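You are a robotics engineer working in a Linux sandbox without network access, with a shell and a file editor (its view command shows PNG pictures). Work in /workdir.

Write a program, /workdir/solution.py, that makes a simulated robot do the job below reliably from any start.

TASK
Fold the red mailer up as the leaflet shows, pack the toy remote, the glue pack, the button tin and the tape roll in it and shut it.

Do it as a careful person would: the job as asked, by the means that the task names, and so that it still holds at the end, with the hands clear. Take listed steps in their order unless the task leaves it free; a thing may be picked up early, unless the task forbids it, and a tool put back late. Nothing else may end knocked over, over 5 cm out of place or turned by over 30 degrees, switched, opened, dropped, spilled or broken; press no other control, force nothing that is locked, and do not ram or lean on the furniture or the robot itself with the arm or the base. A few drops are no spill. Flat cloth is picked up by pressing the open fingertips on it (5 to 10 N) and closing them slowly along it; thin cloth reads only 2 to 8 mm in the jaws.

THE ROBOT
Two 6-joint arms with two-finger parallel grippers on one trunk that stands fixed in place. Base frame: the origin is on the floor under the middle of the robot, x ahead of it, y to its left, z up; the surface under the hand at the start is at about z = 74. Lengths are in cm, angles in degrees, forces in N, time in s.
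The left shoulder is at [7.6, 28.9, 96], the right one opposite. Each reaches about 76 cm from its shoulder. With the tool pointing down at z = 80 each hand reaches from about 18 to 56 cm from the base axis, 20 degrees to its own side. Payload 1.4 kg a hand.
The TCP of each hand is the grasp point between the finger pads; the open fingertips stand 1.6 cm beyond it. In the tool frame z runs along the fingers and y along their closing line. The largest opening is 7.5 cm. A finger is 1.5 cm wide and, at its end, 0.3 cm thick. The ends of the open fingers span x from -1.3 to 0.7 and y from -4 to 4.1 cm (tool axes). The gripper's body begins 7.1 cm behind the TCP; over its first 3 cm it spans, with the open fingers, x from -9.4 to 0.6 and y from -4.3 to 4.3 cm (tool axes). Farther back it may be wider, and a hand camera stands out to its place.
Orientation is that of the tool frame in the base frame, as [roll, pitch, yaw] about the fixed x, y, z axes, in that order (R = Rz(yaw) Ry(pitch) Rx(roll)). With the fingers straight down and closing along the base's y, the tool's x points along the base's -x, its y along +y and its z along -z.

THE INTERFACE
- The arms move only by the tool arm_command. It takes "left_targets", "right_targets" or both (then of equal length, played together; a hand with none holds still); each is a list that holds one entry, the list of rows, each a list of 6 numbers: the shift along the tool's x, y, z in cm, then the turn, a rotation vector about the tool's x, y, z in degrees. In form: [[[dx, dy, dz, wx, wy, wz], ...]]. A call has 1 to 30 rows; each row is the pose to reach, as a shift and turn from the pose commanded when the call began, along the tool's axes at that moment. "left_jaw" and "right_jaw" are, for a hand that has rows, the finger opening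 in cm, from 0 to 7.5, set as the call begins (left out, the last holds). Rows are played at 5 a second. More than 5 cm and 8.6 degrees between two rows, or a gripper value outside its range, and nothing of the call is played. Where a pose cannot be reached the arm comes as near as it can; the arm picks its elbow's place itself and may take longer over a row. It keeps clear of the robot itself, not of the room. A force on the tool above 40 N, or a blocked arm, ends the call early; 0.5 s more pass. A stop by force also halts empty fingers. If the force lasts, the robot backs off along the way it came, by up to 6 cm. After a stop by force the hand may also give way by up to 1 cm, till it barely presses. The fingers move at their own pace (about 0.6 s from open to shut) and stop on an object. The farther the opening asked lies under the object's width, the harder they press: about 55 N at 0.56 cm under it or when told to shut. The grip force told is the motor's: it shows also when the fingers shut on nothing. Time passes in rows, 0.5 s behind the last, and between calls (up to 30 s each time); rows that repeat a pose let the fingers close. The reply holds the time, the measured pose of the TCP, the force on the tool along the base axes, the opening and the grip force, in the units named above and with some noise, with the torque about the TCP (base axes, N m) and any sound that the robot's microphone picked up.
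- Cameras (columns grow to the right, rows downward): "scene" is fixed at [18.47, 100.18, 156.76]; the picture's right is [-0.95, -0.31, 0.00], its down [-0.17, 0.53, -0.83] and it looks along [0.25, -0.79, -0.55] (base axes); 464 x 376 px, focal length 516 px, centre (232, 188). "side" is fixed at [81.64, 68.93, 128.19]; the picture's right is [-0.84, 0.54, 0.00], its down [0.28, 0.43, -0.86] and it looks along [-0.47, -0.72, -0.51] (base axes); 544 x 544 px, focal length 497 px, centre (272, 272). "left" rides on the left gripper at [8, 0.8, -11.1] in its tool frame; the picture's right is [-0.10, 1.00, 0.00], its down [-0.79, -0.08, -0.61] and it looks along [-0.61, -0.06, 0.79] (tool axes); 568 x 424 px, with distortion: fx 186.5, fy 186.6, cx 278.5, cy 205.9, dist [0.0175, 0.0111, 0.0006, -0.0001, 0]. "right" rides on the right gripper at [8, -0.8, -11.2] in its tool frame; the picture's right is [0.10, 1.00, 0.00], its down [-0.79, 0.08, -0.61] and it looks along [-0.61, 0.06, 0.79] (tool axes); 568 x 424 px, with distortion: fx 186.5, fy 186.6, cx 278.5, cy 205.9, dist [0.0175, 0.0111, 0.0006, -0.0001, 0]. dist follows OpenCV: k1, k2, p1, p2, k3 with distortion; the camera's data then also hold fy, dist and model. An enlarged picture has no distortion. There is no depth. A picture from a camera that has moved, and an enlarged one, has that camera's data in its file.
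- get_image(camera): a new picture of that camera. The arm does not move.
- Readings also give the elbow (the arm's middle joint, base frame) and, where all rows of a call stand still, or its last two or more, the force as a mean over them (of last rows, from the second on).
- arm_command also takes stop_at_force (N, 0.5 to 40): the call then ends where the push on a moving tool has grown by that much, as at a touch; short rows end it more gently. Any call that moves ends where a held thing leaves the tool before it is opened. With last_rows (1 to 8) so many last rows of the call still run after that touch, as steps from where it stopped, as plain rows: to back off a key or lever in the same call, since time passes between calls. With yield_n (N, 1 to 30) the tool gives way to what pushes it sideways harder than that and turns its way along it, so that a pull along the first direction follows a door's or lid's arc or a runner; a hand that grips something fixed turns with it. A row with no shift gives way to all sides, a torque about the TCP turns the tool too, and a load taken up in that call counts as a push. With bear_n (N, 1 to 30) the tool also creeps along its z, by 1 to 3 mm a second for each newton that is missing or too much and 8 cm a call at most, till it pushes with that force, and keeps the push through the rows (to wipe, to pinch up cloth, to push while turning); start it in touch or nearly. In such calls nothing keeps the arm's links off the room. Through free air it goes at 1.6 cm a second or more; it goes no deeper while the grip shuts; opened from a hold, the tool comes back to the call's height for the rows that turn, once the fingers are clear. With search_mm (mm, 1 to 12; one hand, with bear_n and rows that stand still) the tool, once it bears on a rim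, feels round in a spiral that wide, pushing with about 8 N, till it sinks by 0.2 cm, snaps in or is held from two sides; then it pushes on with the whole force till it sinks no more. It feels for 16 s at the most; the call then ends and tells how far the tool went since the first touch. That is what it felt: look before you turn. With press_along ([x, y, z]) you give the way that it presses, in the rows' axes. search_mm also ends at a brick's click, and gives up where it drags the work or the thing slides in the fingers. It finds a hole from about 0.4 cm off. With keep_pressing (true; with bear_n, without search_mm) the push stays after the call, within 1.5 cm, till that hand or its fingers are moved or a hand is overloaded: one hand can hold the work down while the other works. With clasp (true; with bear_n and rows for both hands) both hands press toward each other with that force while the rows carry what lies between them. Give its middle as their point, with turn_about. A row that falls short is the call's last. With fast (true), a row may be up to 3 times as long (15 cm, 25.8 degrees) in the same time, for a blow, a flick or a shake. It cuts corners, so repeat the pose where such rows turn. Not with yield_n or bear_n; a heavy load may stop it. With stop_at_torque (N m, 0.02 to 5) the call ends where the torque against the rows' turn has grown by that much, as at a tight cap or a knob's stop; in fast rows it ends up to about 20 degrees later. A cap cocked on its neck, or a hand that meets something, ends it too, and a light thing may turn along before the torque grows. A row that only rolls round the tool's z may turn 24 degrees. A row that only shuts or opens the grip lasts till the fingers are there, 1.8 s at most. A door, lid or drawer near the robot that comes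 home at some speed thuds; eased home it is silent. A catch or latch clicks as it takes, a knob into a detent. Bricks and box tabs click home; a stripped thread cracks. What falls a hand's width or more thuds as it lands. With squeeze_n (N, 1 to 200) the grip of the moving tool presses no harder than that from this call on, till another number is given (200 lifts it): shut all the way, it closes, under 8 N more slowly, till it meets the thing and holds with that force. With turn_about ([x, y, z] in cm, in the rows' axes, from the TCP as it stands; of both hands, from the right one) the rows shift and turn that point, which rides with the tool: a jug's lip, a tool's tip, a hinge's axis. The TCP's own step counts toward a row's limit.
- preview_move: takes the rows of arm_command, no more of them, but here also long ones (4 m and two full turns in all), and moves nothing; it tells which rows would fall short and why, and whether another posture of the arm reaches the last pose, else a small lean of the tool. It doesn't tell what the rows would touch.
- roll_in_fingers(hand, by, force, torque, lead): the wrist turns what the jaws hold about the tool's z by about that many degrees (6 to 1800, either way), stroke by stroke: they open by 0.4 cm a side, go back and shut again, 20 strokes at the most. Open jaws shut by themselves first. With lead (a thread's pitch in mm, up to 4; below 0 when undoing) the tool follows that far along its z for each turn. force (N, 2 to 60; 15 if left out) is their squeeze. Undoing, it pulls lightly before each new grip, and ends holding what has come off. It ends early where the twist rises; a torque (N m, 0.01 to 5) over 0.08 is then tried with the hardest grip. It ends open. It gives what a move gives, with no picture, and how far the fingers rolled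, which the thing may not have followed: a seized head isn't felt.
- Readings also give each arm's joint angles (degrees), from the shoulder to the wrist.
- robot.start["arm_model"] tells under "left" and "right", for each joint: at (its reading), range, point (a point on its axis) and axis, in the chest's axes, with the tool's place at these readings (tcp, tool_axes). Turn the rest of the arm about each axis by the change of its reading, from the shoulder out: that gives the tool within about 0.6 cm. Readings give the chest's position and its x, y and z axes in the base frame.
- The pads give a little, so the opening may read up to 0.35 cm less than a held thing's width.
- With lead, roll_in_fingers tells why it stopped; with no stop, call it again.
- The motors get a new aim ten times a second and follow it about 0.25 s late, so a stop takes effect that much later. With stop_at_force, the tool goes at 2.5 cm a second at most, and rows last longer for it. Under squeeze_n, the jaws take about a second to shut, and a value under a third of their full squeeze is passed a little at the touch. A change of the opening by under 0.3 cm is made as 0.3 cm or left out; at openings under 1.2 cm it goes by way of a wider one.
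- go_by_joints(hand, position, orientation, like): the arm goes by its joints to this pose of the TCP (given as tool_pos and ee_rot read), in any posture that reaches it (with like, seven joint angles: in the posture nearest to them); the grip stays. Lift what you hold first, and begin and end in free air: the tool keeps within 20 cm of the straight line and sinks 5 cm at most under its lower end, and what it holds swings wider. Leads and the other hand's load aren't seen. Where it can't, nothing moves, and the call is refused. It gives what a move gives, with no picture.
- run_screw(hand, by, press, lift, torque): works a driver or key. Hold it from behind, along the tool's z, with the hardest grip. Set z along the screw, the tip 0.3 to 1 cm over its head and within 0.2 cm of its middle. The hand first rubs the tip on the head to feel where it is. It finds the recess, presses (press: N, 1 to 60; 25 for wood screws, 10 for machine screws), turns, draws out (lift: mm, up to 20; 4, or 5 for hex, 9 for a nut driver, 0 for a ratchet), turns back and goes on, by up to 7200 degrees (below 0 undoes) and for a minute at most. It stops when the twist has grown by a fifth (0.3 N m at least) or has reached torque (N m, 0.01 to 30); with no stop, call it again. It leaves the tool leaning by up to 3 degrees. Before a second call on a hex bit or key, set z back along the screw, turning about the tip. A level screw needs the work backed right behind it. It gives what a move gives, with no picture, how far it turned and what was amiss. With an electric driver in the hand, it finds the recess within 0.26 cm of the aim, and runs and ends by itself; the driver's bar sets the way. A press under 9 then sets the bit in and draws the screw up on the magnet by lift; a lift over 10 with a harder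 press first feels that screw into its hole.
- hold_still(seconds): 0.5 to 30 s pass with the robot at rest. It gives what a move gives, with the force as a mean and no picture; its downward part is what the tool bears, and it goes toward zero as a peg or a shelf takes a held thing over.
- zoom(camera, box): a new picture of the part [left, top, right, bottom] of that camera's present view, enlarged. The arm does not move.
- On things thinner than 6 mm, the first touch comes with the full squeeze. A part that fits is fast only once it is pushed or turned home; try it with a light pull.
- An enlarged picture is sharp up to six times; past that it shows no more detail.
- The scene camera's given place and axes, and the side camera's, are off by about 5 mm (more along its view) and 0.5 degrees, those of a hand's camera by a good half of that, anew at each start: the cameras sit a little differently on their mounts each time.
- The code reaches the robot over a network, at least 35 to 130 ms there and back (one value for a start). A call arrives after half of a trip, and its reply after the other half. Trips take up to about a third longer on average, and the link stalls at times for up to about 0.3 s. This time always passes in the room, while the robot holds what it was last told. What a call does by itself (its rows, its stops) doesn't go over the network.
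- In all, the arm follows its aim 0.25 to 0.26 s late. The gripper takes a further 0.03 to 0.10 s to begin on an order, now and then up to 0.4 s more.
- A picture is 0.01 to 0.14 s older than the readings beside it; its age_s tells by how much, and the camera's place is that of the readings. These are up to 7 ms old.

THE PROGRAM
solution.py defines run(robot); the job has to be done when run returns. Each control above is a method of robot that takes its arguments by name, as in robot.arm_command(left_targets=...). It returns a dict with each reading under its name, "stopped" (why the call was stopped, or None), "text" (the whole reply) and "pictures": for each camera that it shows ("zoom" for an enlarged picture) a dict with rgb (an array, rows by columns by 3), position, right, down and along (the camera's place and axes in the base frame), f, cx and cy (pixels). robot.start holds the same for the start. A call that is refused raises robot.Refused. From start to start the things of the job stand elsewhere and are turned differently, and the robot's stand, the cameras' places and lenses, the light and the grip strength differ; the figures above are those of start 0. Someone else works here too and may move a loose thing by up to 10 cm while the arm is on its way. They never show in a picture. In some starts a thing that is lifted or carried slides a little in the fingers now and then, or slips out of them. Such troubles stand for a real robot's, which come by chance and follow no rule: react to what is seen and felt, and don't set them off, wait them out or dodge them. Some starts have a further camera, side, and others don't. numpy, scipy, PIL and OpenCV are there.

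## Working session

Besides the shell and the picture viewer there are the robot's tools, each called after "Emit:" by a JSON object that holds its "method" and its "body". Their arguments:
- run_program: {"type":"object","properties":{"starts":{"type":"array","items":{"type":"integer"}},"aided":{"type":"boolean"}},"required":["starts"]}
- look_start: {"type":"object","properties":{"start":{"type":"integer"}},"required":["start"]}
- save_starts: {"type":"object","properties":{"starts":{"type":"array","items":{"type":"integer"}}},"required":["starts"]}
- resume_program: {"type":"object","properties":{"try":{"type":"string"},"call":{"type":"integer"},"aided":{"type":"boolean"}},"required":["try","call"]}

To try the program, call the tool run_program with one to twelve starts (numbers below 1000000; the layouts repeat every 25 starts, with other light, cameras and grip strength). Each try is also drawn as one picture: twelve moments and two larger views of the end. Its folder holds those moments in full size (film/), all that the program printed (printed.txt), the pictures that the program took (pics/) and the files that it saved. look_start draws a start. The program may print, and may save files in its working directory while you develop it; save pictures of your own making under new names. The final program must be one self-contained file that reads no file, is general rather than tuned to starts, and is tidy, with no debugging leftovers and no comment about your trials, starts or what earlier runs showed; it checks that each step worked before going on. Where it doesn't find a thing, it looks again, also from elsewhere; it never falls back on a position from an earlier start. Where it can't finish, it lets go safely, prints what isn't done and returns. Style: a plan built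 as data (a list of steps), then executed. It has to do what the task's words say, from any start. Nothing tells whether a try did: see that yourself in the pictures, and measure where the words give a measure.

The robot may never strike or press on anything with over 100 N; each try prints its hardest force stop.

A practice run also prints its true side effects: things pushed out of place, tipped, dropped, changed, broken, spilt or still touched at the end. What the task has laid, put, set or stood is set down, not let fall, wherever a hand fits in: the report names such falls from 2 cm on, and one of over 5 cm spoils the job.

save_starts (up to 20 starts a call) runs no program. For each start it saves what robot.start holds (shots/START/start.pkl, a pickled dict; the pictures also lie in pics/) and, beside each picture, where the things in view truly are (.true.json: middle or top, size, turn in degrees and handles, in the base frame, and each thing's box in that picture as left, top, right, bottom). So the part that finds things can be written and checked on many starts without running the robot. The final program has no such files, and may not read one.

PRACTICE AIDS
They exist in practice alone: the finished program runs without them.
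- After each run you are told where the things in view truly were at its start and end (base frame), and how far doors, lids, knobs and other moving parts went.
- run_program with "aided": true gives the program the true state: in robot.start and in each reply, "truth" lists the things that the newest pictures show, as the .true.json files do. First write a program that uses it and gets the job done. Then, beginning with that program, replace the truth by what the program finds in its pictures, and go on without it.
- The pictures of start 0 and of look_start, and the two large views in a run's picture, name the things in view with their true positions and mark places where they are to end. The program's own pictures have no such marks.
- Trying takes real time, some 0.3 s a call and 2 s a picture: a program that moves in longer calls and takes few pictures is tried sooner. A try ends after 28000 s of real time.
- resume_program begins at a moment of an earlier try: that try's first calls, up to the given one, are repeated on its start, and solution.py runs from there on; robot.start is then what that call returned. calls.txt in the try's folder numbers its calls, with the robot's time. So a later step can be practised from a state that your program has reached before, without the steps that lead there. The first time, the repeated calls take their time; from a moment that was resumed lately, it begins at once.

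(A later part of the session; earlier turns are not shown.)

Emit:
{"method": "run_program", "body": {"starts": [1,2,4,5,6,10], "aided": true}}

```text
start 1: the program ran to its end; ended at 770 s after 597 calls; force stops 0; side effects: none; picture: runs/093_start1/film.png
truly, at the start (base frame, cm): red mailer middle [39.1, -5.5, 74.1], turned -84.0 degrees; toy remote middle [54.0, 32.5, 75.7], turned 133.0 degrees; red mailer inside top [39.5, -5.5, 74.3], turned -84.0 degrees; glue pack middle [46.4, -54.8, 75.8], turned -165.0 degrees; button tin middle [42.2, -44.6, 75.8], turned -157.0 degrees; tape roll middle [62.5, 22.7, 75.7], turned -139.0 degrees; red mailer right front ear middle [32.4, -19.2, 74.1], turned to -0.0 degrees (shut 90.0, open 0.0); red mailer front wall middle [30.8, -6.4, 74.1], turned to -0.0 degrees (shut 90.0, open 0.0); red mailer right outer wall middle [40.6, -19.2, 74.1], turned to -0.0 degrees (shut 90.0, open 0.0); red mailer right wall top middle [40.9, -22.4, 74.1], turned to 0.0 degrees (shut 90.0, open 0.0); red mailer right inner wall middle [41.3, -25.6, 74.1], turned to 0.0 degrees (shut 90.0, open 0.0); red mailer right back ear middle [48.6, -17.4, 74.1], turned to 0.0 degrees (shut 90.0, open 0.0); red mailer back wall middle [47.3, -4.6, 74.1], turned to -0.0 degrees (shut 90.0, open 0.0); red mailer left front ear middle [29.5, 6.4, 74.1], turned to -0.0 degrees (shut 90.0, open 0.0); red mailer left outer wall middle [37.5, 8.2, 74.1], turned to -0.0 degrees (shut 90.0, open 0.0); red mailer left inner wall middle [36.8, 14.5, 74.1], turned to 0.0 degrees (shut 90.0, open 0.0)
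truly, at the end (base frame, cm): red mailer middle [39.5, 0.2, 74.1], turned -93.0 degrees; toy remote middle [42.0, 0.2, 75.2], turned 87.0 degrees; red mailer inside top [39.9, 0.2, 74.3], turned -93.0 degrees; glue pack middle [37.1, 0.3, 75.3], turned -92.0 degrees; button tin middle [36.9, -5.8, 75.3], turned -141.0 degrees; tape roll middle [38.2, 6.7, 75.2], turned -129.0 degrees; red mailer right wall top middle [38.9, -10.3, 80.0], turned to 81.7 degrees (shut 90.0, open 0.0); red mailer left wall top middle [40.1, 10.7, 80.0], turned to 80.3 degrees (shut 90.0, open 0.0); red mailer right outer wall middle [38.9, -10.6, 77.1], turned to 89.6 degrees (shut 90.0, open 0.0); red mailer right front ear middle [35.9, -10.1, 76.9], turned to 89.5 degrees (shut 90.0, open 0.0); red mailer right inner wall middle [39.0, -9.9, 77.2], turned to 97.5 degrees (shut 90.0, open 0.0); red mailer left outer wall middle [40.1, 11.0, 77.1], turned to 89.6 degrees (shut 90.0, open 0.0); red mailer left front ear middle [37.0, 10.8, 76.9], turned to 89.5 degrees (shut 90.0, open 0.0); red mailer right lid wing middle [39.1, -9.0, 77.6], turned to 102.3 degrees (shut 90.0, open 0.0); red mailer left inner wall middle [40.0, 10.3, 77.2], turned to 98.9 degrees (shut 90.0, open 0.0); red mailer right back ear middle [41.9, -10.5, 76.9], turned to 89.5 degrees (shut 90.0, open 0.0)
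truly, parts that move: red mailer right front ear turns from 90 (shut) to 0 (open) degrees: -0 at the start, -18.3 to 152.5 on the way, 89.5 at the end; red mailer front wall turns from 90 (shut) to 0 (open) degrees: -0 at the start, -0 to 143.5 on the way, 89.2 at the end; red mailer right outer wall turns from 90 (shut) to 0 (open) degrees: -0 at the start, -0 to 90.5 on the way, 89.6 at the end; red mailer right wall top turns from 90 (shut) to 0 (open) degrees: 0 at the start, 0 to 99.1 on the way, 81.7 at the end; red mailer right inner wall turns from 90 (shut) to 0 (open) degrees: 0 at the start, 0 to 111.5 on the way, 97.5 at the end; red mailer right back ear turns from 90 (shut) to 0 (open) degrees: 0 at the start, 0 to 160.3 on the way, 89.5 at the end; red mailer back wall turns from 90 (shut) to 0 (open) degrees: -0 at the start, -0 to 91.3 on the way, 91.2 at the end; red mailer left front ear turns from 90 (shut) to 0 (open) degrees: -0 at the start, -15.1 to 154.4 on the way, 89.5 at the end
Trying to pack the toy remote: the toy remote does not lie in its place.
all done t 769

start 2: the program ran to its end; ended at 443 s after 383 calls; force stops 1, the hardest at 50 N; side effects: none; picture: runs/093_start2/film.png
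truly, at the start (base frame, cm): red mailer middle [39.6, -1.4, 74.1], turned -82.0 degrees; toy remote middle [56.4, 33.0, 75.7], turned -11.0 degrees; red mailer inside top [40.0, -1.3, 74.3], turned -82.0 degrees; glue pack middle [49.2, -38.6, 75.8], turned -93.0 degrees; button tin middle [38.2, -39.5, 75.8], turned -85.0 degrees; tape roll middle [43.7, 35.9, 75.7], turned 77.0 degrees; red mailer right front ear middle [33.4, -15.3, 74.1], turned to -0.0 degrees (shut 90.0, open 0.0); red mailer right outer wall middle [41.6, -15.0, 74.1], turned to -0.0 degrees (shut 90.0, open 0.0); red mailer right wall top middle [42.0, -18.2, 74.1], turned to 0.0 degrees (shut 90.0, open 0.0); red mailer right inner wall middle [42.5, -21.3, 74.1], turned to 0.0 degrees (shut 90.0, open 0.0); red mailer right back ear middle [49.5, -12.9, 74.1], turned to 0.0 degrees (shut 90.0, open 0.0); red mailer front wall middle [31.4, -2.6, 74.1], turned to -0.0 degrees (shut 90.0, open 0.0); red mailer left front ear middle [29.6, 10.1, 74.1], turned to -0.0 degrees (shut 90.0, open 0.0); red mailer back wall middle [47.8, -0.2, 74.1], turned to -0.0 degrees (shut 90.0, open 0.0); red mailer left outer wall middle [37.6, 12.2, 74.1], turned to -0.0 degrees (shut 90.0, open 0.0); red mailer left wall top middle [37.1, 15.4, 74.1], turned to 0.0 degrees (shut 90.0, open 0.0)
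truly, at the end (base frame, cm): red mailer middle [39.3, -2.8, 78.0], turned -93.0 degrees; toy remote middle [56.4, 33.0, 75.7], turned -11.0 degrees; red mailer inside top [39.7, -2.9, 77.8], turned -93.0 degrees; glue pack middle [49.2, -38.6, 75.8], turned -93.0 degrees; button tin middle [38.2, -39.5, 75.8], turned -85.0 degrees; tape roll middle [43.7, 35.9, 75.7], turned 77.0 degrees; red mailer right wall top middle [42.0, -17.4, 81.4], turned to 46.2 degrees (shut 90.0, open 0.0); red mailer right front ear middle [38.6, -13.5, 82.3], turned to 85.5 degrees (shut 90.0, open 0.0); red mailer right inner wall middle [43.4, -14.9, 82.6], turned to 53.7 degrees (shut 90.0, open 0.0); red mailer right outer wall middle [40.3, -15.6, 79.6], turned to 51.6 degrees (shut 90.0, open 0.0); red mailer left inner wall middle [41.4, 17.1, 79.0], turned to 1.0 degrees (shut 90.0, open 0.0); red mailer left wall top middle [40.6, 14.1, 78.3], turned to 11.0 degrees (shut 90.0, open 0.0); red mailer right back ear middle [45.3, -14.4, 76.4], turned to 71.9 degrees (shut 90.0, open 0.0); red mailer left outer wall middle [40.2, 10.9, 78.2], turned to 3.6 degrees (shut 90.0, open 0.0); red mailer left front ear middle [39.7, 7.8, 82.4], turned to 85.8 degrees (shut 90.0, open 0.0); goods board middle [43.2, -39.1, 74.4], turned -85.0 degrees
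truly, parts that move: red mailer right front ear turns from 90 (shut) to 0 (open) degrees: -0 at the start, -20.1 to 152.9 on the way, 85.5 at the end; red mailer right outer wall turns from 90 (shut) to 0 (open) degrees: -0 at the start, -0 to 90.4 on the way, 51.6 at the end; red mailer right wall top turns from 90 (shut) to 0 (open) degrees: 0 at the start, 0 to 99.2 on the way, 46.2 at the end; red mailer right inner wall turns from 90 (shut) to 0 (open) degrees: 0 at the start, 0 to 111.6 on the way, 53.7 at the end; red mailer right back ear turns from 90 (shut) to 0 (open) degrees: 0 at the start, 0 to 159.4 on the way, 71.9 at the end; red mailer front wall turns from 90 (shut) to 0 (open) degrees: -0 at the start, -0 to 144.2 on the way, 86 at the end; red mailer left front ear turns from 90 (shut) to 0 (open) degrees: -0 at the start, -17.8 to 153.9 on the way, 85.8 at the end; red mailer back wall turns from 90 (shut) to 0 (open) degrees: -0 at the start, -0.3 to 87.5 on the way, 45.1 at the end
Trying to roll the right side wall in: the tabs of the side wall did not click home.
Trying to roll the right side wall in: an arm was stopped on its way.
Trying to raise the back wall: the mailer is not seen as expected.
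Trying to raise the back wall: the mailer is not seen as expected.
Trying to raise the back wall: the mailer is not seen as expected.
Trying to raise the back wall: the mailer is not seen as expected.
not done: raise the back wall t 443

start 4: the program ran to its end; ended at 610 s after 485 calls; force stops 1, the hardest at 40 N; side effects: none; picture: runs/093_start4/film.png
truly, at the start (base frame, cm): red mailer middle [46.3, 1.7, 74.1], turned -114.0 degrees; toy remote middle [58.4, 34.3, 75.7], turned -126.0 degrees; red mailer inside top [46.7, 1.5, 74.3], turned -114.0 degrees; glue pack middle [59.9, -39.2, 75.8], turned 78.0 degrees; button tin middle [70.9, -39.9, 75.8], turned 86.0 degrees; tape roll middle [66.3, 44.6, 75.7], turned -38.0 degrees; red mailer right inner wall middle [38.1, -16.7, 74.1], turned to 0.0 degrees (shut 90.0, open 0.0); red mailer right wall top middle [39.4, -13.8, 74.1], turned to 0.0 degrees (shut 90.0, open 0.0); red mailer right outer wall middle [40.7, -10.9, 74.1], turned to -0.0 degrees (shut 90.0, open 0.0); red mailer right front ear middle [33.6, -6.7, 74.1], turned to -0.0 degrees (shut 90.0, open 0.0); red mailer right back ear middle [48.6, -13.4, 74.1], turned to 0.0 degrees (shut 90.0, open 0.0); red mailer right lid wing middle [56.6, -15.8, 74.1], turned to 0.0 degrees (shut 90.0, open 0.0); red mailer front wall middle [38.8, 5.1, 74.1], turned to -0.0 degrees (shut 90.0, open 0.0); red mailer back wall middle [53.9, -1.7, 74.1], turned to -0.0 degrees (shut 90.0, open 0.0); red mailer lid middle [61.4, -5.0, 74.1], turned to -0.0 degrees (shut 90.0, open 0.0); red mailer tuck flap middle [68.5, -8.2, 74.1], turned to -0.0 degrees (shut 90.0, open 0.0)
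truly, at the end (base frame, cm): red mailer middle [41.0, -0.3, 74.1], turned -91.0 degrees; toy remote middle [43.9, 0.1, 75.2], turned 90.0 degrees; red mailer inside top [41.4, -0.3, 74.3], turned -91.0 degrees; glue pack middle [59.9, -39.2, 75.8], turned 78.0 degrees; button tin middle [70.9, -39.9, 75.8], turned 86.0 degrees; tape roll middle [66.3, 44.6, 75.7], turned -38.0 degrees; red mailer right lid wing middle [46.3, -12.2, 85.3], turned to 0.3 degrees (shut 90.0, open 0.0); red mailer left lid wing middle [46.6, 11.4, 85.3], turned to 0.8 degrees (shut 90.0, open 0.0); red mailer right wall top middle [40.9, -10.8, 80.0], turned to 80.7 degrees (shut 90.0, open 0.0); red mailer left wall top middle [41.1, 10.2, 80.0], turned to 80.7 degrees (shut 90.0, open 0.0); red mailer right outer wall middle [40.9, -11.2, 77.1], turned to 89.6 degrees (shut 90.0, open 0.0); red mailer right front ear middle [37.8, -10.8, 76.9], turned to 89.5 degrees (shut 90.0, open 0.0); red mailer right inner wall middle [40.9, -10.5, 77.2], turned to 98.5 degrees (shut 90.0, open 0.0); red mailer left outer wall middle [41.1, 10.5, 77.1], turned to 89.6 degrees (shut 90.0, open 0.0); red mailer left front ear middle [38.0, 10.2, 76.9], turned to 89.5 degrees (shut 90.0, open 0.0); red mailer right back ear middle [43.9, -10.9, 76.9], turned to 89.5 degrees (shut 90.0, open 0.0)
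truly, parts that move: red mailer right inner wall turns from 90 (shut) to 0 (open) degrees: 0 at the start, 0 to 112 on the way, 98.5 at the end; red mailer right wall top turns from 90 (shut) to 0 (open) degrees: 0 at the start, 0 to 98.6 on the way, 80.7 at the end; red mailer right outer wall turns from 90 (shut) to 0 (open) degrees: -0 at the start, -0 to 90.4 on the way, 89.6 at the end; red mailer right front ear turns from 90 (shut) to 0 (open) degrees: -0 at the start, -7.6 to 154.3 on the way, 89.5 at the end; red mailer right back ear turns from 90 (shut) to 0 (open) degrees: 0 at the start, 0 to 157.3 on the way, 89.5 at the end; red mailer right lid wing turns from 90 (shut) to 0 (open) degrees: 0 at the start, 0 to 0.3 on the way, 0.3 at the end; red mailer front wall turns from 90 (shut) to 0 (open) degrees: -0 at the start, -0 to 140 on the way, 89.5 at the end; red mailer back wall turns from 90 (shut) to 0 (open) degrees: -0 at the start, -0.1 to 89.3 on the way, 89.3 at the end
Trying to pack the toy remote: the hand missed the toy remote.
Trying to pack the toy remote: the hand missed the toy remote.
Trying to pack the toy remote: the toy remote slipped out of the fingers.
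Trying to pack the toy remote: the toy remote does not lie in its place.
not done: pack the toy remote t 610

start 5: the program ran to its end; ended at 1042 s after 781 calls; force stops 0; side effects: none; picture: runs/093_start5/film.png
truly, at the start (base frame, cm): red mailer middle [36.1, 5.3, 74.1], turned -78.0 degrees; toy remote middle [58.0, 39.9, 75.7], turned 8.0 degrees; red mailer inside top [36.5, 5.4, 74.3], turned -78.0 degrees; glue pack middle [35.9, -40.2, 75.8], turned 152.0 degrees; button tin middle [39.5, -29.8, 75.8], turned 160.0 degrees; tape roll middle [45.1, 38.5, 75.7], turned 96.0 degrees; red mailer right front ear middle [30.7, -8.9, 74.1], turned to -0.0 degrees (shut 90.0, open 0.0); red mailer left wall top middle [32.6, 22.0, 74.1], turned to 0.0 degrees (shut 90.0, open 0.0); red mailer left outer wall middle [33.3, 18.8, 74.1], turned to -0.0 degrees (shut 90.0, open 0.0); red mailer right wall top middle [39.5, -11.3, 74.1], turned to 0.0 degrees (shut 90.0, open 0.0); red mailer left inner wall middle [32.0, 25.1, 74.1], turned to 0.0 degrees (shut 90.0, open 0.0); red mailer right inner wall middle [40.2, -14.4, 74.1], turned to 0.0 degrees (shut 90.0, open 0.0); red mailer right outer wall middle [38.9, -8.1, 74.1], turned to -0.0 degrees (shut 90.0, open 0.0); red mailer left back ear middle [41.5, 19.6, 74.1], turned to 0.0 degrees (shut 90.0, open 0.0); red mailer left front ear middle [25.5, 16.3, 74.1], turned to -0.0 degrees (shut 90.0, open 0.0); red mailer front wall middle [28.0, 3.7, 74.1], turned to -0.0 degrees (shut 90.0, open 0.0)
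truly, at the end (base frame, cm): red mailer middle [41.0, 6.4, 74.2], turned -101.0 degrees; toy remote middle [43.6, 6.9, 75.2], turned -99.0 degrees; red mailer inside top [41.4, 6.3, 74.3], turned -101.0 degrees; glue pack middle [37.4, 6.8, 75.3], turned 77.0 degrees; button tin middle [37.1, 0.4, 75.3], turned 147.0 degrees; tape roll middle [40.1, 13.7, 75.3], turned 71.0 degrees; red mailer left lid wing middle [46.0, 16.1, 85.1], turned to 67.6 degrees (shut 90.0, open 0.0); red mailer right lid wing middle [42.2, -3.3, 85.1], turned to 101.8 degrees (shut 90.0, open 0.0); red mailer right wall top middle [39.1, -4.0, 80.0], turned to 87.0 degrees (shut 90.0, open 0.0); red mailer left wall top middle [43.0, 16.7, 79.9], turned to 94.8 degrees (shut 90.0, open 0.0); red mailer right outer wall middle [39.0, -4.3, 77.1], turned to 89.5 degrees (shut 90.0, open 0.0); red mailer left outer wall middle [43.0, 17.0, 77.1], turned to 89.6 degrees (shut 90.0, open 0.0); red mailer right front ear middle [36.1, -3.4, 76.9], turned to 89.5 degrees (shut 90.0, open 0.0); red mailer left front ear middle [40.0, 17.3, 76.9], turned to 89.5 degrees (shut 90.0, open 0.0); red mailer right inner wall middle [39.1, -3.6, 77.1], turned to 92.8 degrees (shut 90.0, open 0.0); red mailer left inner wall middle [42.9, 16.3, 77.0], turned to 84.8 degrees (shut 90.0, open 0.0)
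truly, parts that move: red mailer right front ear turns from 90 (shut) to 0 (open) degrees: -0 at the start, -22.4 to 151.5 on the way, 89.5 at the end; red mailer left wall top turns from 90 (shut) to 0 (open) degrees: 0 at the start, 0 to 99.2 on the way, 94.8 at the end; red mailer left outer wall turns from 90 (shut) to 0 (open) degrees: -0 at the start, -0 to 90.4 on the way, 89.6 at the end; red mailer right wall top turns from 90 (shut) to 0 (open) degrees: 0 at the start, 0 to 99.5 on the way, 87 at the end; red mailer left inner wall turns from 90 (shut) to 0 (open) degrees: 0 at the start, 0 to 108.3 on the way, 84.8 at the end; red mailer right inner wall turns from 90 (shut) to 0 (open) degrees: 0 at the start, 0 to 111.1 on the way, 92.8 at the end; red mailer right outer wall turns from 90 (shut) to 0 (open) degrees: -0 at the start, -0 to 90.5 on the way, 89.5 at the end; red mailer left back ear turns from 90 (shut) to 0 (open) degrees: 0 at the start, 0 to 164.4 on the way, 89.5 at the end
Trying to pack the toy remote: the toy remote does not lie in its place.
Trying to shut the lid: the lid springs open.
Trying to shut the lid: the lid springs open.
Trying to shut the lid: the mailer has been moved.
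Trying to shut the lid: the lid springs open.
not done: shut the lid t 1042

start 6: the program ran to its end; ended at 288 s after 223 calls; force stops 0; side effects: none; picture: runs/093_start6/film.png
truly, at the start (base frame, cm): red mailer middle [37.6, 10.7, 74.1], turned -105.0 degrees; toy remote middle [48.1, 50.1, 75.7], turned 39.0 degrees; red mailer inside top [38.0, 10.6, 74.3], turned -105.0 degrees; glue pack middle [60.0, -31.5, 75.8], turned -110.0 degrees; button tin middle [49.2, -29.2, 75.8], turned -102.0 degrees; tape roll middle [37.8, 42.2, 75.7], turned 127.0 degrees; red mailer right inner wall middle [32.5, -8.8, 74.1], turned to 0.0 degrees (shut 90.0, open 0.0); red mailer right wall top middle [33.3, -5.7, 74.1], turned to 0.0 degrees (shut 90.0, open 0.0); red mailer right outer wall middle [34.2, -2.6, 74.1], turned to -0.0 degrees (shut 90.0, open 0.0); red mailer right front ear middle [26.5, 0.3, 74.1], turned to -0.0 degrees (shut 90.0, open 0.0); red mailer right back ear middle [42.3, -3.8, 74.1], turned to 0.0 degrees (shut 90.0, open 0.0); red mailer left front ear middle [33.0, 25.2, 74.1], turned to -0.0 degrees (shut 90.0, open 0.0); red mailer left outer wall middle [41.1, 24.0, 74.1], turned to -0.0 degrees (shut 90.0, open 0.0); red mailer left wall top middle [41.9, 27.1, 74.1], turned to 0.0 degrees (shut 90.0, open 0.0); red mailer left inner wall middle [42.7, 30.2, 74.1], turned to 0.0 degrees (shut 90.0, open 0.0); red mailer front wall middle [29.6, 12.8, 74.1], turned to -0.0 degrees (shut 90.0, open 0.0)
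truly, at the end (base frame, cm): red mailer middle [42.1, 2.8, 74.2], turned -97.0 degrees; toy remote middle [48.1, 50.1, 75.7], turned 39.0 degrees; red mailer inside top [42.5, 2.7, 74.3], turned -97.0 degrees; glue pack middle [60.0, -31.5, 75.8], turned -110.0 degrees; button tin middle [49.2, -29.2, 75.8], turned -102.0 degrees; tape roll middle [37.8, 42.2, 75.7], turned 127.0 degrees; red mailer left inner wall middle [44.4, 22.5, 76.3], turned to 0.2 degrees (shut 90.0, open 0.0); red mailer right inner wall middle [39.7, -17.2, 74.2], turned to 0.9 degrees (shut 90.0, open 0.0); red mailer left wall top middle [44.1, 19.5, 75.4], turned to 5.5 degrees (shut 90.0, open 0.0); red mailer right wall top middle [40.1, -14.1, 74.2], turned to 0.8 degrees (shut 90.0, open 0.0); red mailer right front ear middle [34.8, -9.3, 76.9], turned to -3.3 degrees (shut 90.0, open 0.0); red mailer left front ear middle [40.1, 13.8, 77.1], turned to 84.8 degrees (shut 90.0, open 0.0); red mailer left outer wall middle [43.7, 16.4, 74.7], turned to 11.4 degrees (shut 90.0, open 0.0); red mailer right outer wall middle [40.5, -10.9, 74.2], turned to 0.0 degrees (shut 90.0, open 0.0); red mailer left back ear middle [51.4, 12.4, 76.5], turned to 86.7 degrees (shut 90.0, open 0.0); red mailer right back ear middle [48.7, -11.0, 74.2], turned to 0.1 degrees (shut 90.0, open 0.0)
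truly, parts that move: red mailer right inner wall turns from 90 (shut) to 0 (open) degrees: 0 at the start, 0 to 1.1 on the way, 0.9 at the end; red mailer right wall top turns from 90 (shut) to 0 (open) degrees: 0 at the start, 0 to 1.3 on the way, 0.8 at the end; red mailer right outer wall turns from 90 (shut) to 0 (open) degrees: -0 at the start, -0 to 2.8 on the way, 0 at the end; red mailer right front ear turns from 90 (shut) to 0 (open) degrees: -0 at the start, -21 to 65.4 on the way, -3.3 at the end; red mailer right back ear turns from 90 (shut) to 0 (open) degrees: 0 at the start, 0 to 0.1 on the way, 0.1 at the end; red mailer left front ear turns from 90 (shut) to 0 (open) degrees: -0 at the start, -18.8 to 151.7 on the way, 84.8 at the end; red mailer left outer wall turns from 90 (shut) to 0 (open) degrees: -0 at the start, -0 to 33.2 on the way, 11.4 at the end; red mailer left wall top turns from 90 (shut) to 0 (open) degrees: 0 at the start, 0 to 19.3 on the way, 5.5 at the end
Trying to loosen the left side: the mailer is not seen as expected.
Trying to loosen the left side: an arm was stopped on its way.
Trying to loosen the left side: an arm was stopped on its way.
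Trying to loosen the left side: an arm was stopped on its way.
not done: loosen the left side t 288

start 10: the program ran to its end; ended at 344 s after 292 calls; force stops 0; side effects: none; picture: runs/093_start10/film.png
truly, at the start (base frame, cm): red mailer middle [49.4, 9.6, 74.1], turned -71.0 degrees; toy remote middle [52.2, 42.5, 75.7], turned -9.0 degrees; red mailer inside top [49.8, 9.7, 74.3], turned -71.0 degrees; glue pack middle [49.0, -28.7, 75.8], turned -14.0 degrees; button tin middle [47.9, -39.7, 75.8], turned -6.0 degrees; tape roll middle [39.4, 44.9, 75.7], turned 79.0 degrees; goods board middle [48.4, -34.7, 74.4], turned -6.0 degrees; red mailer left front ear middle [37.4, 19.0, 74.1], turned to -0.0 degrees (shut 90.0, open 0.0); red mailer front wall middle [41.6, 6.8, 74.1], turned to -0.0 degrees (shut 90.0, open 0.0); red mailer left outer wall middle [44.8, 22.6, 74.1], turned to -0.0 degrees (shut 90.0, open 0.0); red mailer left wall top middle [43.7, 25.6, 74.1], turned to 0.0 degrees (shut 90.0, open 0.0); red mailer left inner wall middle [42.7, 28.6, 74.1], turned to 0.0 degrees (shut 90.0, open 0.0); red mailer left back ear middle [52.8, 24.5, 74.1], turned to 0.0 degrees (shut 90.0, open 0.0); red mailer right front ear middle [46.0, -5.2, 74.1], turned to -0.0 degrees (shut 90.0, open 0.0); red mailer back wall middle [57.2, 12.4, 74.1], turned to -0.0 degrees (shut 90.0, open 0.0); red mailer right outer wall middle [54.0, -3.4, 74.1], turned to -0.0 degrees (shut 90.0, open 0.0)
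truly, at the end (base frame, cm): red mailer middle [44.7, 4.7, 75.9], turned -92.0 degrees; toy remote middle [52.2, 42.5, 75.7], turned -9.0 degrees; red mailer inside top [45.1, 4.7, 75.9], turned -92.0 degrees; glue pack middle [48.9, -28.8, 75.8], turned -13.0 degrees; button tin middle [47.9, -39.8, 75.8], turned -5.0 degrees; tape roll middle [39.4, 44.9, 75.7], turned 79.0 degrees; red mailer left inner wall middle [45.8, 24.7, 77.4], turned to 1.0 degrees (shut 90.0, open 0.0); red mailer right inner wall middle [44.6, -15.3, 77.3], turned to 1.0 degrees (shut 90.0, open 0.0); red mailer left wall top middle [45.5, 21.6, 76.8], turned to 1.9 degrees (shut 90.0, open 0.0); red mailer left front ear middle [42.7, 15.5, 79.9], turned to 85.9 degrees (shut 90.0, open 0.0); red mailer left outer wall middle [45.2, 18.5, 76.3], turned to 8.7 degrees (shut 90.0, open 0.0); red mailer right wall top middle [44.5, -12.2, 76.7], turned to 3.9 degrees (shut 90.0, open 0.0); red mailer right front ear middle [42.1, -5.9, 79.9], turned to 84.9 degrees (shut 90.0, open 0.0); red mailer right outer wall middle [44.5, -9.0, 76.2], turned to 7.5 degrees (shut 90.0, open 0.0); goods board middle [48.3, -34.8, 74.4], turned -5.0 degrees; red mailer left back ear middle [52.9, 15.1, 76.5], turned to 87.9 degrees (shut 90.0, open 0.0)
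truly, parts that move: red mailer left front ear turns from 90 (shut) to 0 (open) degrees: -0 at the start, -4.5 to 154.2 on the way, 85.9 at the end; red mailer front wall turns from 90 (shut) to 0 (open) degrees: -0 at the start, -0 to 137.9 on the way, 81.6 at the end; red mailer left outer wall turns from 90 (shut) to 0 (open) degrees: -0 at the start, -0 to 28.8 on the way, 8.7 at the end; red mailer left wall top turns from 90 (shut) to 0 (open) degrees: 0 at the start, 0 to 13.7 on the way, 1.9 at the end; red mailer left inner wall turns from 90 (shut) to 0 (open) degrees: 0 at the start, 0 to 12 on the way, 1 at the end; red mailer left back ear turns from 90 (shut) to 0 (open) degrees: 0 at the start, 0 to 159.3 on the way, 87.9 at the end; red mailer right front ear turns from 90 (shut) to 0 (open) degrees: -0 at the start, -4.5 to 152.4 on the way, 84.9 at the end; red mailer back wall turns from 90 (shut) to 0 (open) degrees: -0 at the start, -0.4 to 41 on the way, 18.6 at the end
Trying to raise the back wall: the mailer is not seen as expected.
Trying to raise the back wall: the left hand missed the front wall.
Trying to raise the back wall: the mailer is not seen as expected.
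Trying to raise the back wall: the mailer is not seen as expected.
not done: raise the back wall t 344
```

```bash
cd /workdir; for s in 1 4 5; do echo "=== $s"; grep -E "spot|inhand|FAILED|!!|moved|^== (18|19|2[01]|recover )" runs/093_start$s/log.txt | grep -v heard | sed 's/<[a-z_<>]*:[0-9]*//g; s/, / /g' | cut -c1-150; done
```

```text
=== 1
== 18 pack the toy remote call 366 t 449
  spot 375  l q 0.82 [53.0 33.3 74.8] err [-0.0 0.1 0.0] -0
  spot 379 pick_up:9 l q 0.84 [53.3 33.2 74.8] err [0.2 -0.1 0.0] -0
   moved toy remote [54.0 32.6 75.7] -> [34.5 27.2 79.5] 87.0 21
   moved toy remote [34.6 27.2 79.5] -> [38.5 1.0 82.8] 86.0 21
  inhand 389 q 0.71 shift [-0.2 -0.1] guess err [0.4 -0.5 0.3] 0 fit err [0.3 -0.2 0.2] 0
   moved toy remote [38.5 1.0 82.8] -> [41.7 0.4 75.9] 87.0 22
  spot 396 pack:10 l q 0.31 [38.7 -43.9 74.8] err [-2.6 -44.9 0.5] 60
FAILED 397 Failed('the toy remote does not lie in its place') 
== recover call 398
== 18 pack the toy remote call 406 t 493
  spot 412  l q 0.75 [41.7 -0.2 74.3] err [0.4 -1.2 0.0] 3
  spot 412  r q 0.73 [41.6 2.3 74.3] err [0.3 1.3 0.0] -2
== 19 pack the glue pack call 413 t 497
  spot 419  r q 0.89 [46.8 -54.1 74.8] err [0.5 0.1 0.0] 2
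  spot 423 pick_up:9 r q 0.90 [46.4 -54.3 74.8] err [0.1 -0.1 0.0] -1
   moved glue pack [46.4 -54.8 75.8] -> [31.8 -25.4 79.5] -93.0 0
   moved glue pack [31.8 -25.4 79.5] -> [35.3 0.6 82.4] -93.0 1
  inhand 433 q 0.98 shift [-0.0 0.2] guess err [0.2 0.1 -0.0] -0 fit err [0.1 0.1 -0.0] 3
   moved glue pack [35.3 0.5 82.4] -> [37.1 0.5 75.3] -92.0 0
  spot 440 pack:10 r q 1.00 [36.5 1.3 74.3] err [0.0 0.4 0.0] -1
== 20 pack the button tin call 442 t 535
  spot 448  r q 0.94 [42.2 -44.2 74.8] err [0.2 -0.3 0.0]
  spot 452 pick_up:9 r q 0.96 [42.2 -43.7 74.8] err [0.2 0.2 0.0]
   moved button tin [42.2 -44.6 75.8] -> [31.6 -25.1 79.6] -142.0 8
   moved button tin [31.6 -25.2 79.6] -> [34.8 -5.4 82.7] -142.0 8
  inhand 462 q 1.00 shift [0.1 0.4] guess err [0.4 -0.0 0.0] fit err [-0.0 0.1 0.0]
   moved button tin [34.8 -5.4 82.7] -> [36.9 -5.5 75.6] -141.0 8
  spot 469 pack:10 r q 0.85 [36.6 -4.3 74.3] err [0.3 0.6 0.0]
== 21 pack the tape roll call 471 t 571
  spot 477  l q 0.34 [34.6 -2.0 74.3] err [-27.0 -25.5 -0.5]
  spot 477  r q 0.27 [48.2 22.1 74.0] err [-13.5 -1.4 -0.8]
  spot 480  l q 0.62 [61.7 23.9 74.8] err [0.0 0.4 0.0]
  spot 483  l q 0.84 [61.6 24.0 74.8] err [-0.0 0.4 0.0]
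  spot 487 pick_up:9 l q 1.00 [61.6 23.4 74.8] err [-0.0 -0.1 0.0]
   moved tape roll [62.5 22.7 75.7] -> [34.9 26.8 79.1] -129.0 7
   moved tape roll [34.9 26.8 79.1] -> [36.1 6.8 82.6] -129.0 7
  inhand 497 q 0.79 shift [0.1 0.5] guess err [-0.1 -0.2 0.2] fit err [-0.6 -0.1 0.3]
   moved tape roll [36.1 6.8 82.6] -> [38.1 6.9 75.5] -129.0 7
  spot 504 pack:10 l q 0.64 [37.4 7.2 74.3] err [-0.0 -0.4 0.0]
=== 4
  !! call 285 stroke_side:10 stopped in row 6 (right hand): the held thing left the tool; the commanded pose is now the measured one
== 18 pack the toy remote call 356 t 464
  spot 365  l q 0.81 [57.8 35.7 74.8] err [0.1 0.2 0.0] -2
  spot 369 pick_up:9 l q 0.86 [58.1 35.6 74.8] err [0.4 0.1 0.0] -0
FAILED 375 Failed('the hand missed the toy remote') 
== recover call 376
== 18 pack the toy remote call 386 t 495
  spot 395  l q 0.82 [58.0 35.4 74.8] err [0.1 0.1 0.0] 1
  spot 399 pick_up:9 l q 0.86 [58.3 35.3 74.8] err [0.4 -0.1 0.0] 0
FAILED 405 Failed('the hand missed the toy remote') 
== recover call 406
  !! call 410 let_go:7 stops so far: 1 the hardest at 40 N
  !! call 410 let_go:7 stopped in row 4 (left hand): the force on the tool passed its limit at 40 N (the readings are from after the stop); the comman
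  !! call 411 let_go:17 stops so far: 1 the hardest at 40 N
  !! call 412 let_go:17 stops so far: 1 the hardest at 40 N
  !! call 416 wait:1 stops so far: 1 the hardest at 40 N
== 18 pack the toy remote call 416 t 526
  !! call 420 lookouts:3 stops so far: 1 the hardest at 40 N
  !! call 423 lookouts:3 stops so far: 1 the hardest at 40 N
  spot 425  l q 0.83 [58.3 35.3 74.8] err [0.2 0.0 0.0] -1
  !! call 426 pack:6 stops so far: 1 the hardest at 40 N
  !! call 427 pick_up:8 stops so far: 1 the hardest at 40 N
  spot 429 pick_up:9 l q 0.86 [58.4 35.3 74.8] err [0.4 -0.0 0.0] -0
  !! call 430 pick_up:12 stops so far: 1 the hardest at 40 N
  !! call 432 pick_up:13 stops so far: 1 the hardest at 40 N
  !! call 434 pick_up:14 stops so far: 1 the hardest at 40 N
  !! call 436 carry:1 stops so far: 1 the hardest at 40 N
FAILED 437 Failed('the toy remote slipped out of the fingers') 
== recover call 438
  !! call 439 let_go:7 stops so far: 1 the hardest at 40 N
  !! call 441 let_go:12 stops so far: 1 the hardest at 40 N
  !! call 442 let_go:7 stops so far: 1 the hardest at 40 N
  !! call 443 let_go:17 stops so far: 1 the hardest at 40 N
  !! call 444 let_go:17 stops so far: 1 the hardest at 40 N
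  !! call 448 wait:1 stops so far: 1 the hardest at 40 N
== 18 pack the toy remote call 448 t 563
  !! call 452 lookouts:3 stops so far: 1 the hardest at 40 N
  !! call 455 lookouts:3 stops so far: 1 the hardest at 40 N
  spot 457  l q 0.83 [58.5 35.1 74.8] err [0.3 0.1 0.0] -2
  !! call 458 pack:6 stops so far: 1 the hardest at 40 N
  !! call 459 pick_up:8 stops so far: 1 the hardest at 40 N
  spot 461 pick_up:9 l q 0.86 [58.7 35.0 74.8] err [0.4 -0.0 0.0] -0
  !! call 462 pick_up:12 stops so far: 1 the hardest at 40 N
  !! call 464 pick_up:13 stops so far: 1 the hardest at 40 N
  !! call 466 pick_up:14 stops so far: 1 the hardest at 40 N
   moved toy remote [59.4 33.6 75.7] -> [35.0 26.1 79.3] 91.0 24
  !! call 468 carry:1 stops so far: 1 the hardest at 40 N
   moved toy remote [34.8 26.1 79.2] -> [40.8 0.0 82.6] 90.0 25
  !! call 470 carry:1 stops so far: 1 the hardest at 40 N
  inhand 471 q 0.69 shift [0.2 -0.1] guess err [0.1 -0.2 0.9] -0 fit err [0.1 -0.5 0.8] -0
   moved toy remote [40.7 0.1 82.6] -> [43.9 0.0 75.9] 90.0 25
  !! call 472 carry:1 stops so far: 1 the hardest at 40 N
  !! call 474 put_in:31 stops so far: 1 the hardest at 40 N
  !! call 476 put_in:32 stops so far: 1 the hardest at 40 N
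  !! call 477 pack:9 stops so far: 1 the hardest at 40 N
  spot 478 pack:10 l q 0.00  
  !! call 479 pack:11 stops so far: 1 the hardest at 40 N
FAILED 479 Failed('the toy remote does not lie in its place') 
  !! call 481 let_go:7 stops so far: 1 the hardest at 40 N
  !! call 482 let_go:7 stops so far: 1 the hardest at 40 N
  !! call 483 let_go:17 stops so far: 1 the hardest at 40 N
  !! call 484 let_go:17 stops so far: 1 the hardest at 40 N
=== 5
== 18 pack the toy remote call 374 t 462
  spot 380  l q 0.81 [57.9 38.6 74.8] err [0.3 -0.3 0.0] 0
  spot 384 pick_up:9 l q 0.88 [58.0 38.6 74.8] err [0.3 -0.2 0.0] 0
   moved toy remote [57.9 39.9 75.7] -> [33.2 31.4 79.9] -87.0 22
   moved tape roll [45.1 38.5 75.7] -> [43.2 38.9 75.7] 79.0 0
   moved toy remote [33.2 31.3 79.9] -> [39.4 5.6 82.8] -87.0 22
  inhand 394 q 0.74 shift [0.5 0.0] guess err [0.2 -0.5 0.2] -1 fit err [0.2 -1.0 0.2] -1
   moved toy remote [39.4 5.7 82.7] -> [42.5 5.9 75.9] -88.0 22
  spot 401 pack:10 l q 0.40 [38.6 -40.4 74.8] err [-3.3 -45.5 0.5] 56
FAILED 402 Failed('the toy remote does not lie in its place') 
== recover call 403
== 18 pack the toy remote call 411 t 504
  spot 417  l q 0.71 [42.4 4.0 74.3] err [0.5 -1.0 0.0] -1
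== 19 pack the glue pack call 418 t 508
  spot 424  r q 0.77 [34.6 -41.2 74.8] err [0.2 -0.2 0.0] -5
   moved glue pack [35.9 -40.2 75.8] -> [38.2 -35.0 75.8] 159.0 0
  spot 428 pick_up:9 r q 0.89 [37.1 -35.1 74.8] err [0.3 0.7 0.0] -4
  spot 431 pick_up:9 r q 0.92 [36.8 -35.3 74.8] err [-0.0 0.5 0.0] -1
   moved glue pack [37.9 -34.9 75.8] -> [34.9 -21.2 79.4] 93.0 0
   moved glue pack [34.9 -21.2 79.4] -> [36.2 4.9 82.7] 93.0 1
  inhand 441 q 0.96 shift [0.1 0.1] guess err [0.3 0.1 -0.2] -1 fit err [0.2 0.2 -0.2] 1
   moved glue pack [36.2 4.9 82.7] -> [37.8 4.8 75.3] 93.0 1
  spot 448 pack:10 r q 0.97 [36.9 4.4 74.3] err [-0.0 0.3 0.0] 1
== 20 pack the button tin call 450 t 547
  spot 456  r q 0.92 [38.6 -30.6 74.8] err [0.4 -0.0 0.0]
  spot 460 pick_up:9 r q 0.96 [38.4 -30.6 74.8] err [0.2 0.0 0.0]
   moved button tin [39.6 -29.8 75.8] -> [34.9 -20.8 79.7] 160.0 7
   moved button tin [34.9 -20.8 79.7] -> [36.4 -0.9 82.9] 159.0 8
  inhand 470 q 1.00 shift [0.2 -0.2] guess err [0.0 -0.0 -0.2] fit err [0.2 0.1 -0.3]
   moved button tin [36.4 -1.0 82.9] -> [38.0 -0.9 75.6] 160.0 8
  spot 477 pack:10 r q 0.74 [37.2 -1.1 74.3] err [0.2 0.6 0.0]
== 21 pack the tape roll call 479 t 583
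  spot 485  l q 1.00 [42.9 37.8 74.8] err [0.1 -0.3 0.0]
  spot 485  r q 0.36 [36.1 5.5 74.3] err [-6.7 -32.5 -0.5]
  spot 489 pick_up:9 l q 1.00 [42.9 37.8 74.8] err [0.0 -0.2 0.0]
   moved tape roll [43.2 38.9 75.7] -> [33.8 31.2 79.6] 70.0 7
   moved tape roll [33.8 31.2 79.6] -> [36.5 11.2 82.7] 70.0 8
  inhand 499 q 0.68 shift [0.0 -0.6] guess err [-0.2 -0.0 -0.2] fit err [0.4 0.0 -0.2]
   moved tape roll [36.5 11.2 82.7] -> [37.5 11.1 75.5] 69.0 7
  spot 506 pack:10 l q 0.69 [36.8 10.0 74.3] err [-0.0 -0.2 0.0]
   moved toy remote [43.1 4.6 75.2] -> [45.4 6.5 75.2] -95.0 0
   moved glue pack [38.2 3.7 75.3] -> [40.3 6.0 75.3] 87.0 0
   moved button tin [38.0 -2.2 75.3] -> [39.7 0.1 75.3] 153.0 0
   moved tape roll [37.3 10.5 75.2] -> [40.0 12.8 75.3] 66.0 0
  !! call 597 shut_lid:12 stopped in row 22 (right hand): the held thing left the tool; the commanded pose is now the measured one
   moved tape roll [40.0 12.8 75.3] -> [41.8 12.8 75.2] 71.0 0
FAILED 610 Failed('the lid springs open') 
== recover call 611
   moved toy remote [46.1 6.9 75.3] -> [42.4 5.9 75.2] -91.0 0
   moved glue pack [41.1 6.1 75.3] -> [37.3 5.0 75.3] 92.0 0
   moved button tin [40.5 0.2 75.3] -> [37.0 -1.0 75.3] 156.0 0
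   moved tape roll [42.2 13.0 75.3] -> [38.1 11.8 75.2] 75.0 0
   moved toy remote [42.4 5.9 75.2] -> [44.4 7.9 75.2] -93.0 0
   moved glue pack [37.4 5.0 75.3] -> [39.2 7.2 75.3] 89.0 0
   moved button tin [37.1 -1.0 75.3] -> [38.6 1.3 75.3] 153.0 0
   moved tape roll [38.1 11.8 75.2] -> [40.2 14.0 75.3] 73.0 0
  !! call 650 shut_lid:12 stopped in row 22 (right hand): the held thing left the tool; the commanded pose is now the measured one
FAILED 663 Failed('the lid springs open') 
== recover call 664
   moved toy remote [44.8 8.1 75.2] -> [41.5 5.0 75.2] -92.0 0
   moved glue pack [39.6 7.3 75.3] -> [36.4 4.2 75.3] 90.0 0
   moved button tin [39.1 1.3 75.3] -> [35.8 -1.8 75.3] 154.0 0
   moved tape roll [40.5 14.1 75.3] -> [37.3 11.0 75.2] 74.0 0
   moved toy remote [41.5 5.2 75.2] -> [42.4 7.8 75.2] -96.0 0
   moved glue pack [36.3 4.4 75.3] -> [37.2 7.3 75.3] 86.0 0
   moved button tin [35.7 -1.6 75.3] -> [36.2 1.3 75.3] 150.0 0
   moved tape roll [37.3 11.2 75.3] -> [38.5 14.1 75.3] 70.0 0
   moved toy remote [42.4 7.8 75.2] -> [43.6 8.7 75.2] -97.0 0
   moved tape roll [38.5 14.1 75.3] -> [39.8 15.1 75.3] 69.0 0
   moved toy remote [44.3 9.0 75.2] -> [41.3 -13.5 75.2] -116.0 0
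   moved glue pack [39.0 8.8 75.3] -> [34.9 -11.7 75.3] 65.0 0
   moved button tin [37.8 2.9 75.3] -> [33.1 -17.6 75.3] 130.0 0
   moved tape roll [40.7 15.6 75.2] -> [40.2 -6.1 75.3] 52.0 0
FAILED 715 Failed('the mailer has been moved') 
== recover call 716
   moved toy remote [40.3 -13.4 75.2] -> [42.1 4.9 75.8] -90.0 3
   moved glue pack [33.8 -11.6 75.3] -> [35.5 3.7 75.9] 91.0 3
   moved button tin [32.0 -17.5 75.3] -> [36.5 -2.5 76.2] 156.0 3
   moved tape roll [39.2 -6.0 75.3] -> [37.8 11.1 75.5] 78.0 3
   moved toy remote [42.1 4.9 75.8] -> [42.5 8.1 75.2] -87.0 0
   moved glue pack [35.5 3.7 75.9] -> [35.9 6.4 75.3] 95.0 0
   moved button tin [36.5 -2.5 76.2] -> [37.4 0.3 75.3] 159.0 0
   moved tape roll [37.8 11.1 75.5] -> [37.8 14.0 75.2] 81.0 0
   moved toy remote [42.5 8.1 75.2] -> [41.9 4.7 75.2] -91.0 0
   moved glue pack [35.9 6.4 75.3] -> [35.3 3.6 75.3] 90.0 0
   moved button tin [37.4 0.3 75.3] -> [36.2 -2.6 75.3] 155.0 0
   moved tape roll [37.8 14.0 75.2] -> [37.7 11.0 75.2] 77.0 0
   moved toy remote [41.9 4.6 75.2] -> [42.9 7.2 75.2] -94.0 0
   moved glue pack [35.3 3.5 75.3] -> [36.2 6.4 75.3] 87.0 0
   moved button tin [36.3 -2.7 75.3] -> [36.9 0.2 75.3] 152.0 0
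   moved tape roll [37.7 10.9 75.2] -> [38.9 13.7 75.3] 75.0 0
   moved glue pack [36.2 6.4 75.3] -> [37.8 7.2 75.3] 78.0 0
   moved tape roll [38.9 13.7 75.3] -> [40.5 14.1 75.3] 71.0 0
FAILED 775 Failed('the lid springs open') 
```

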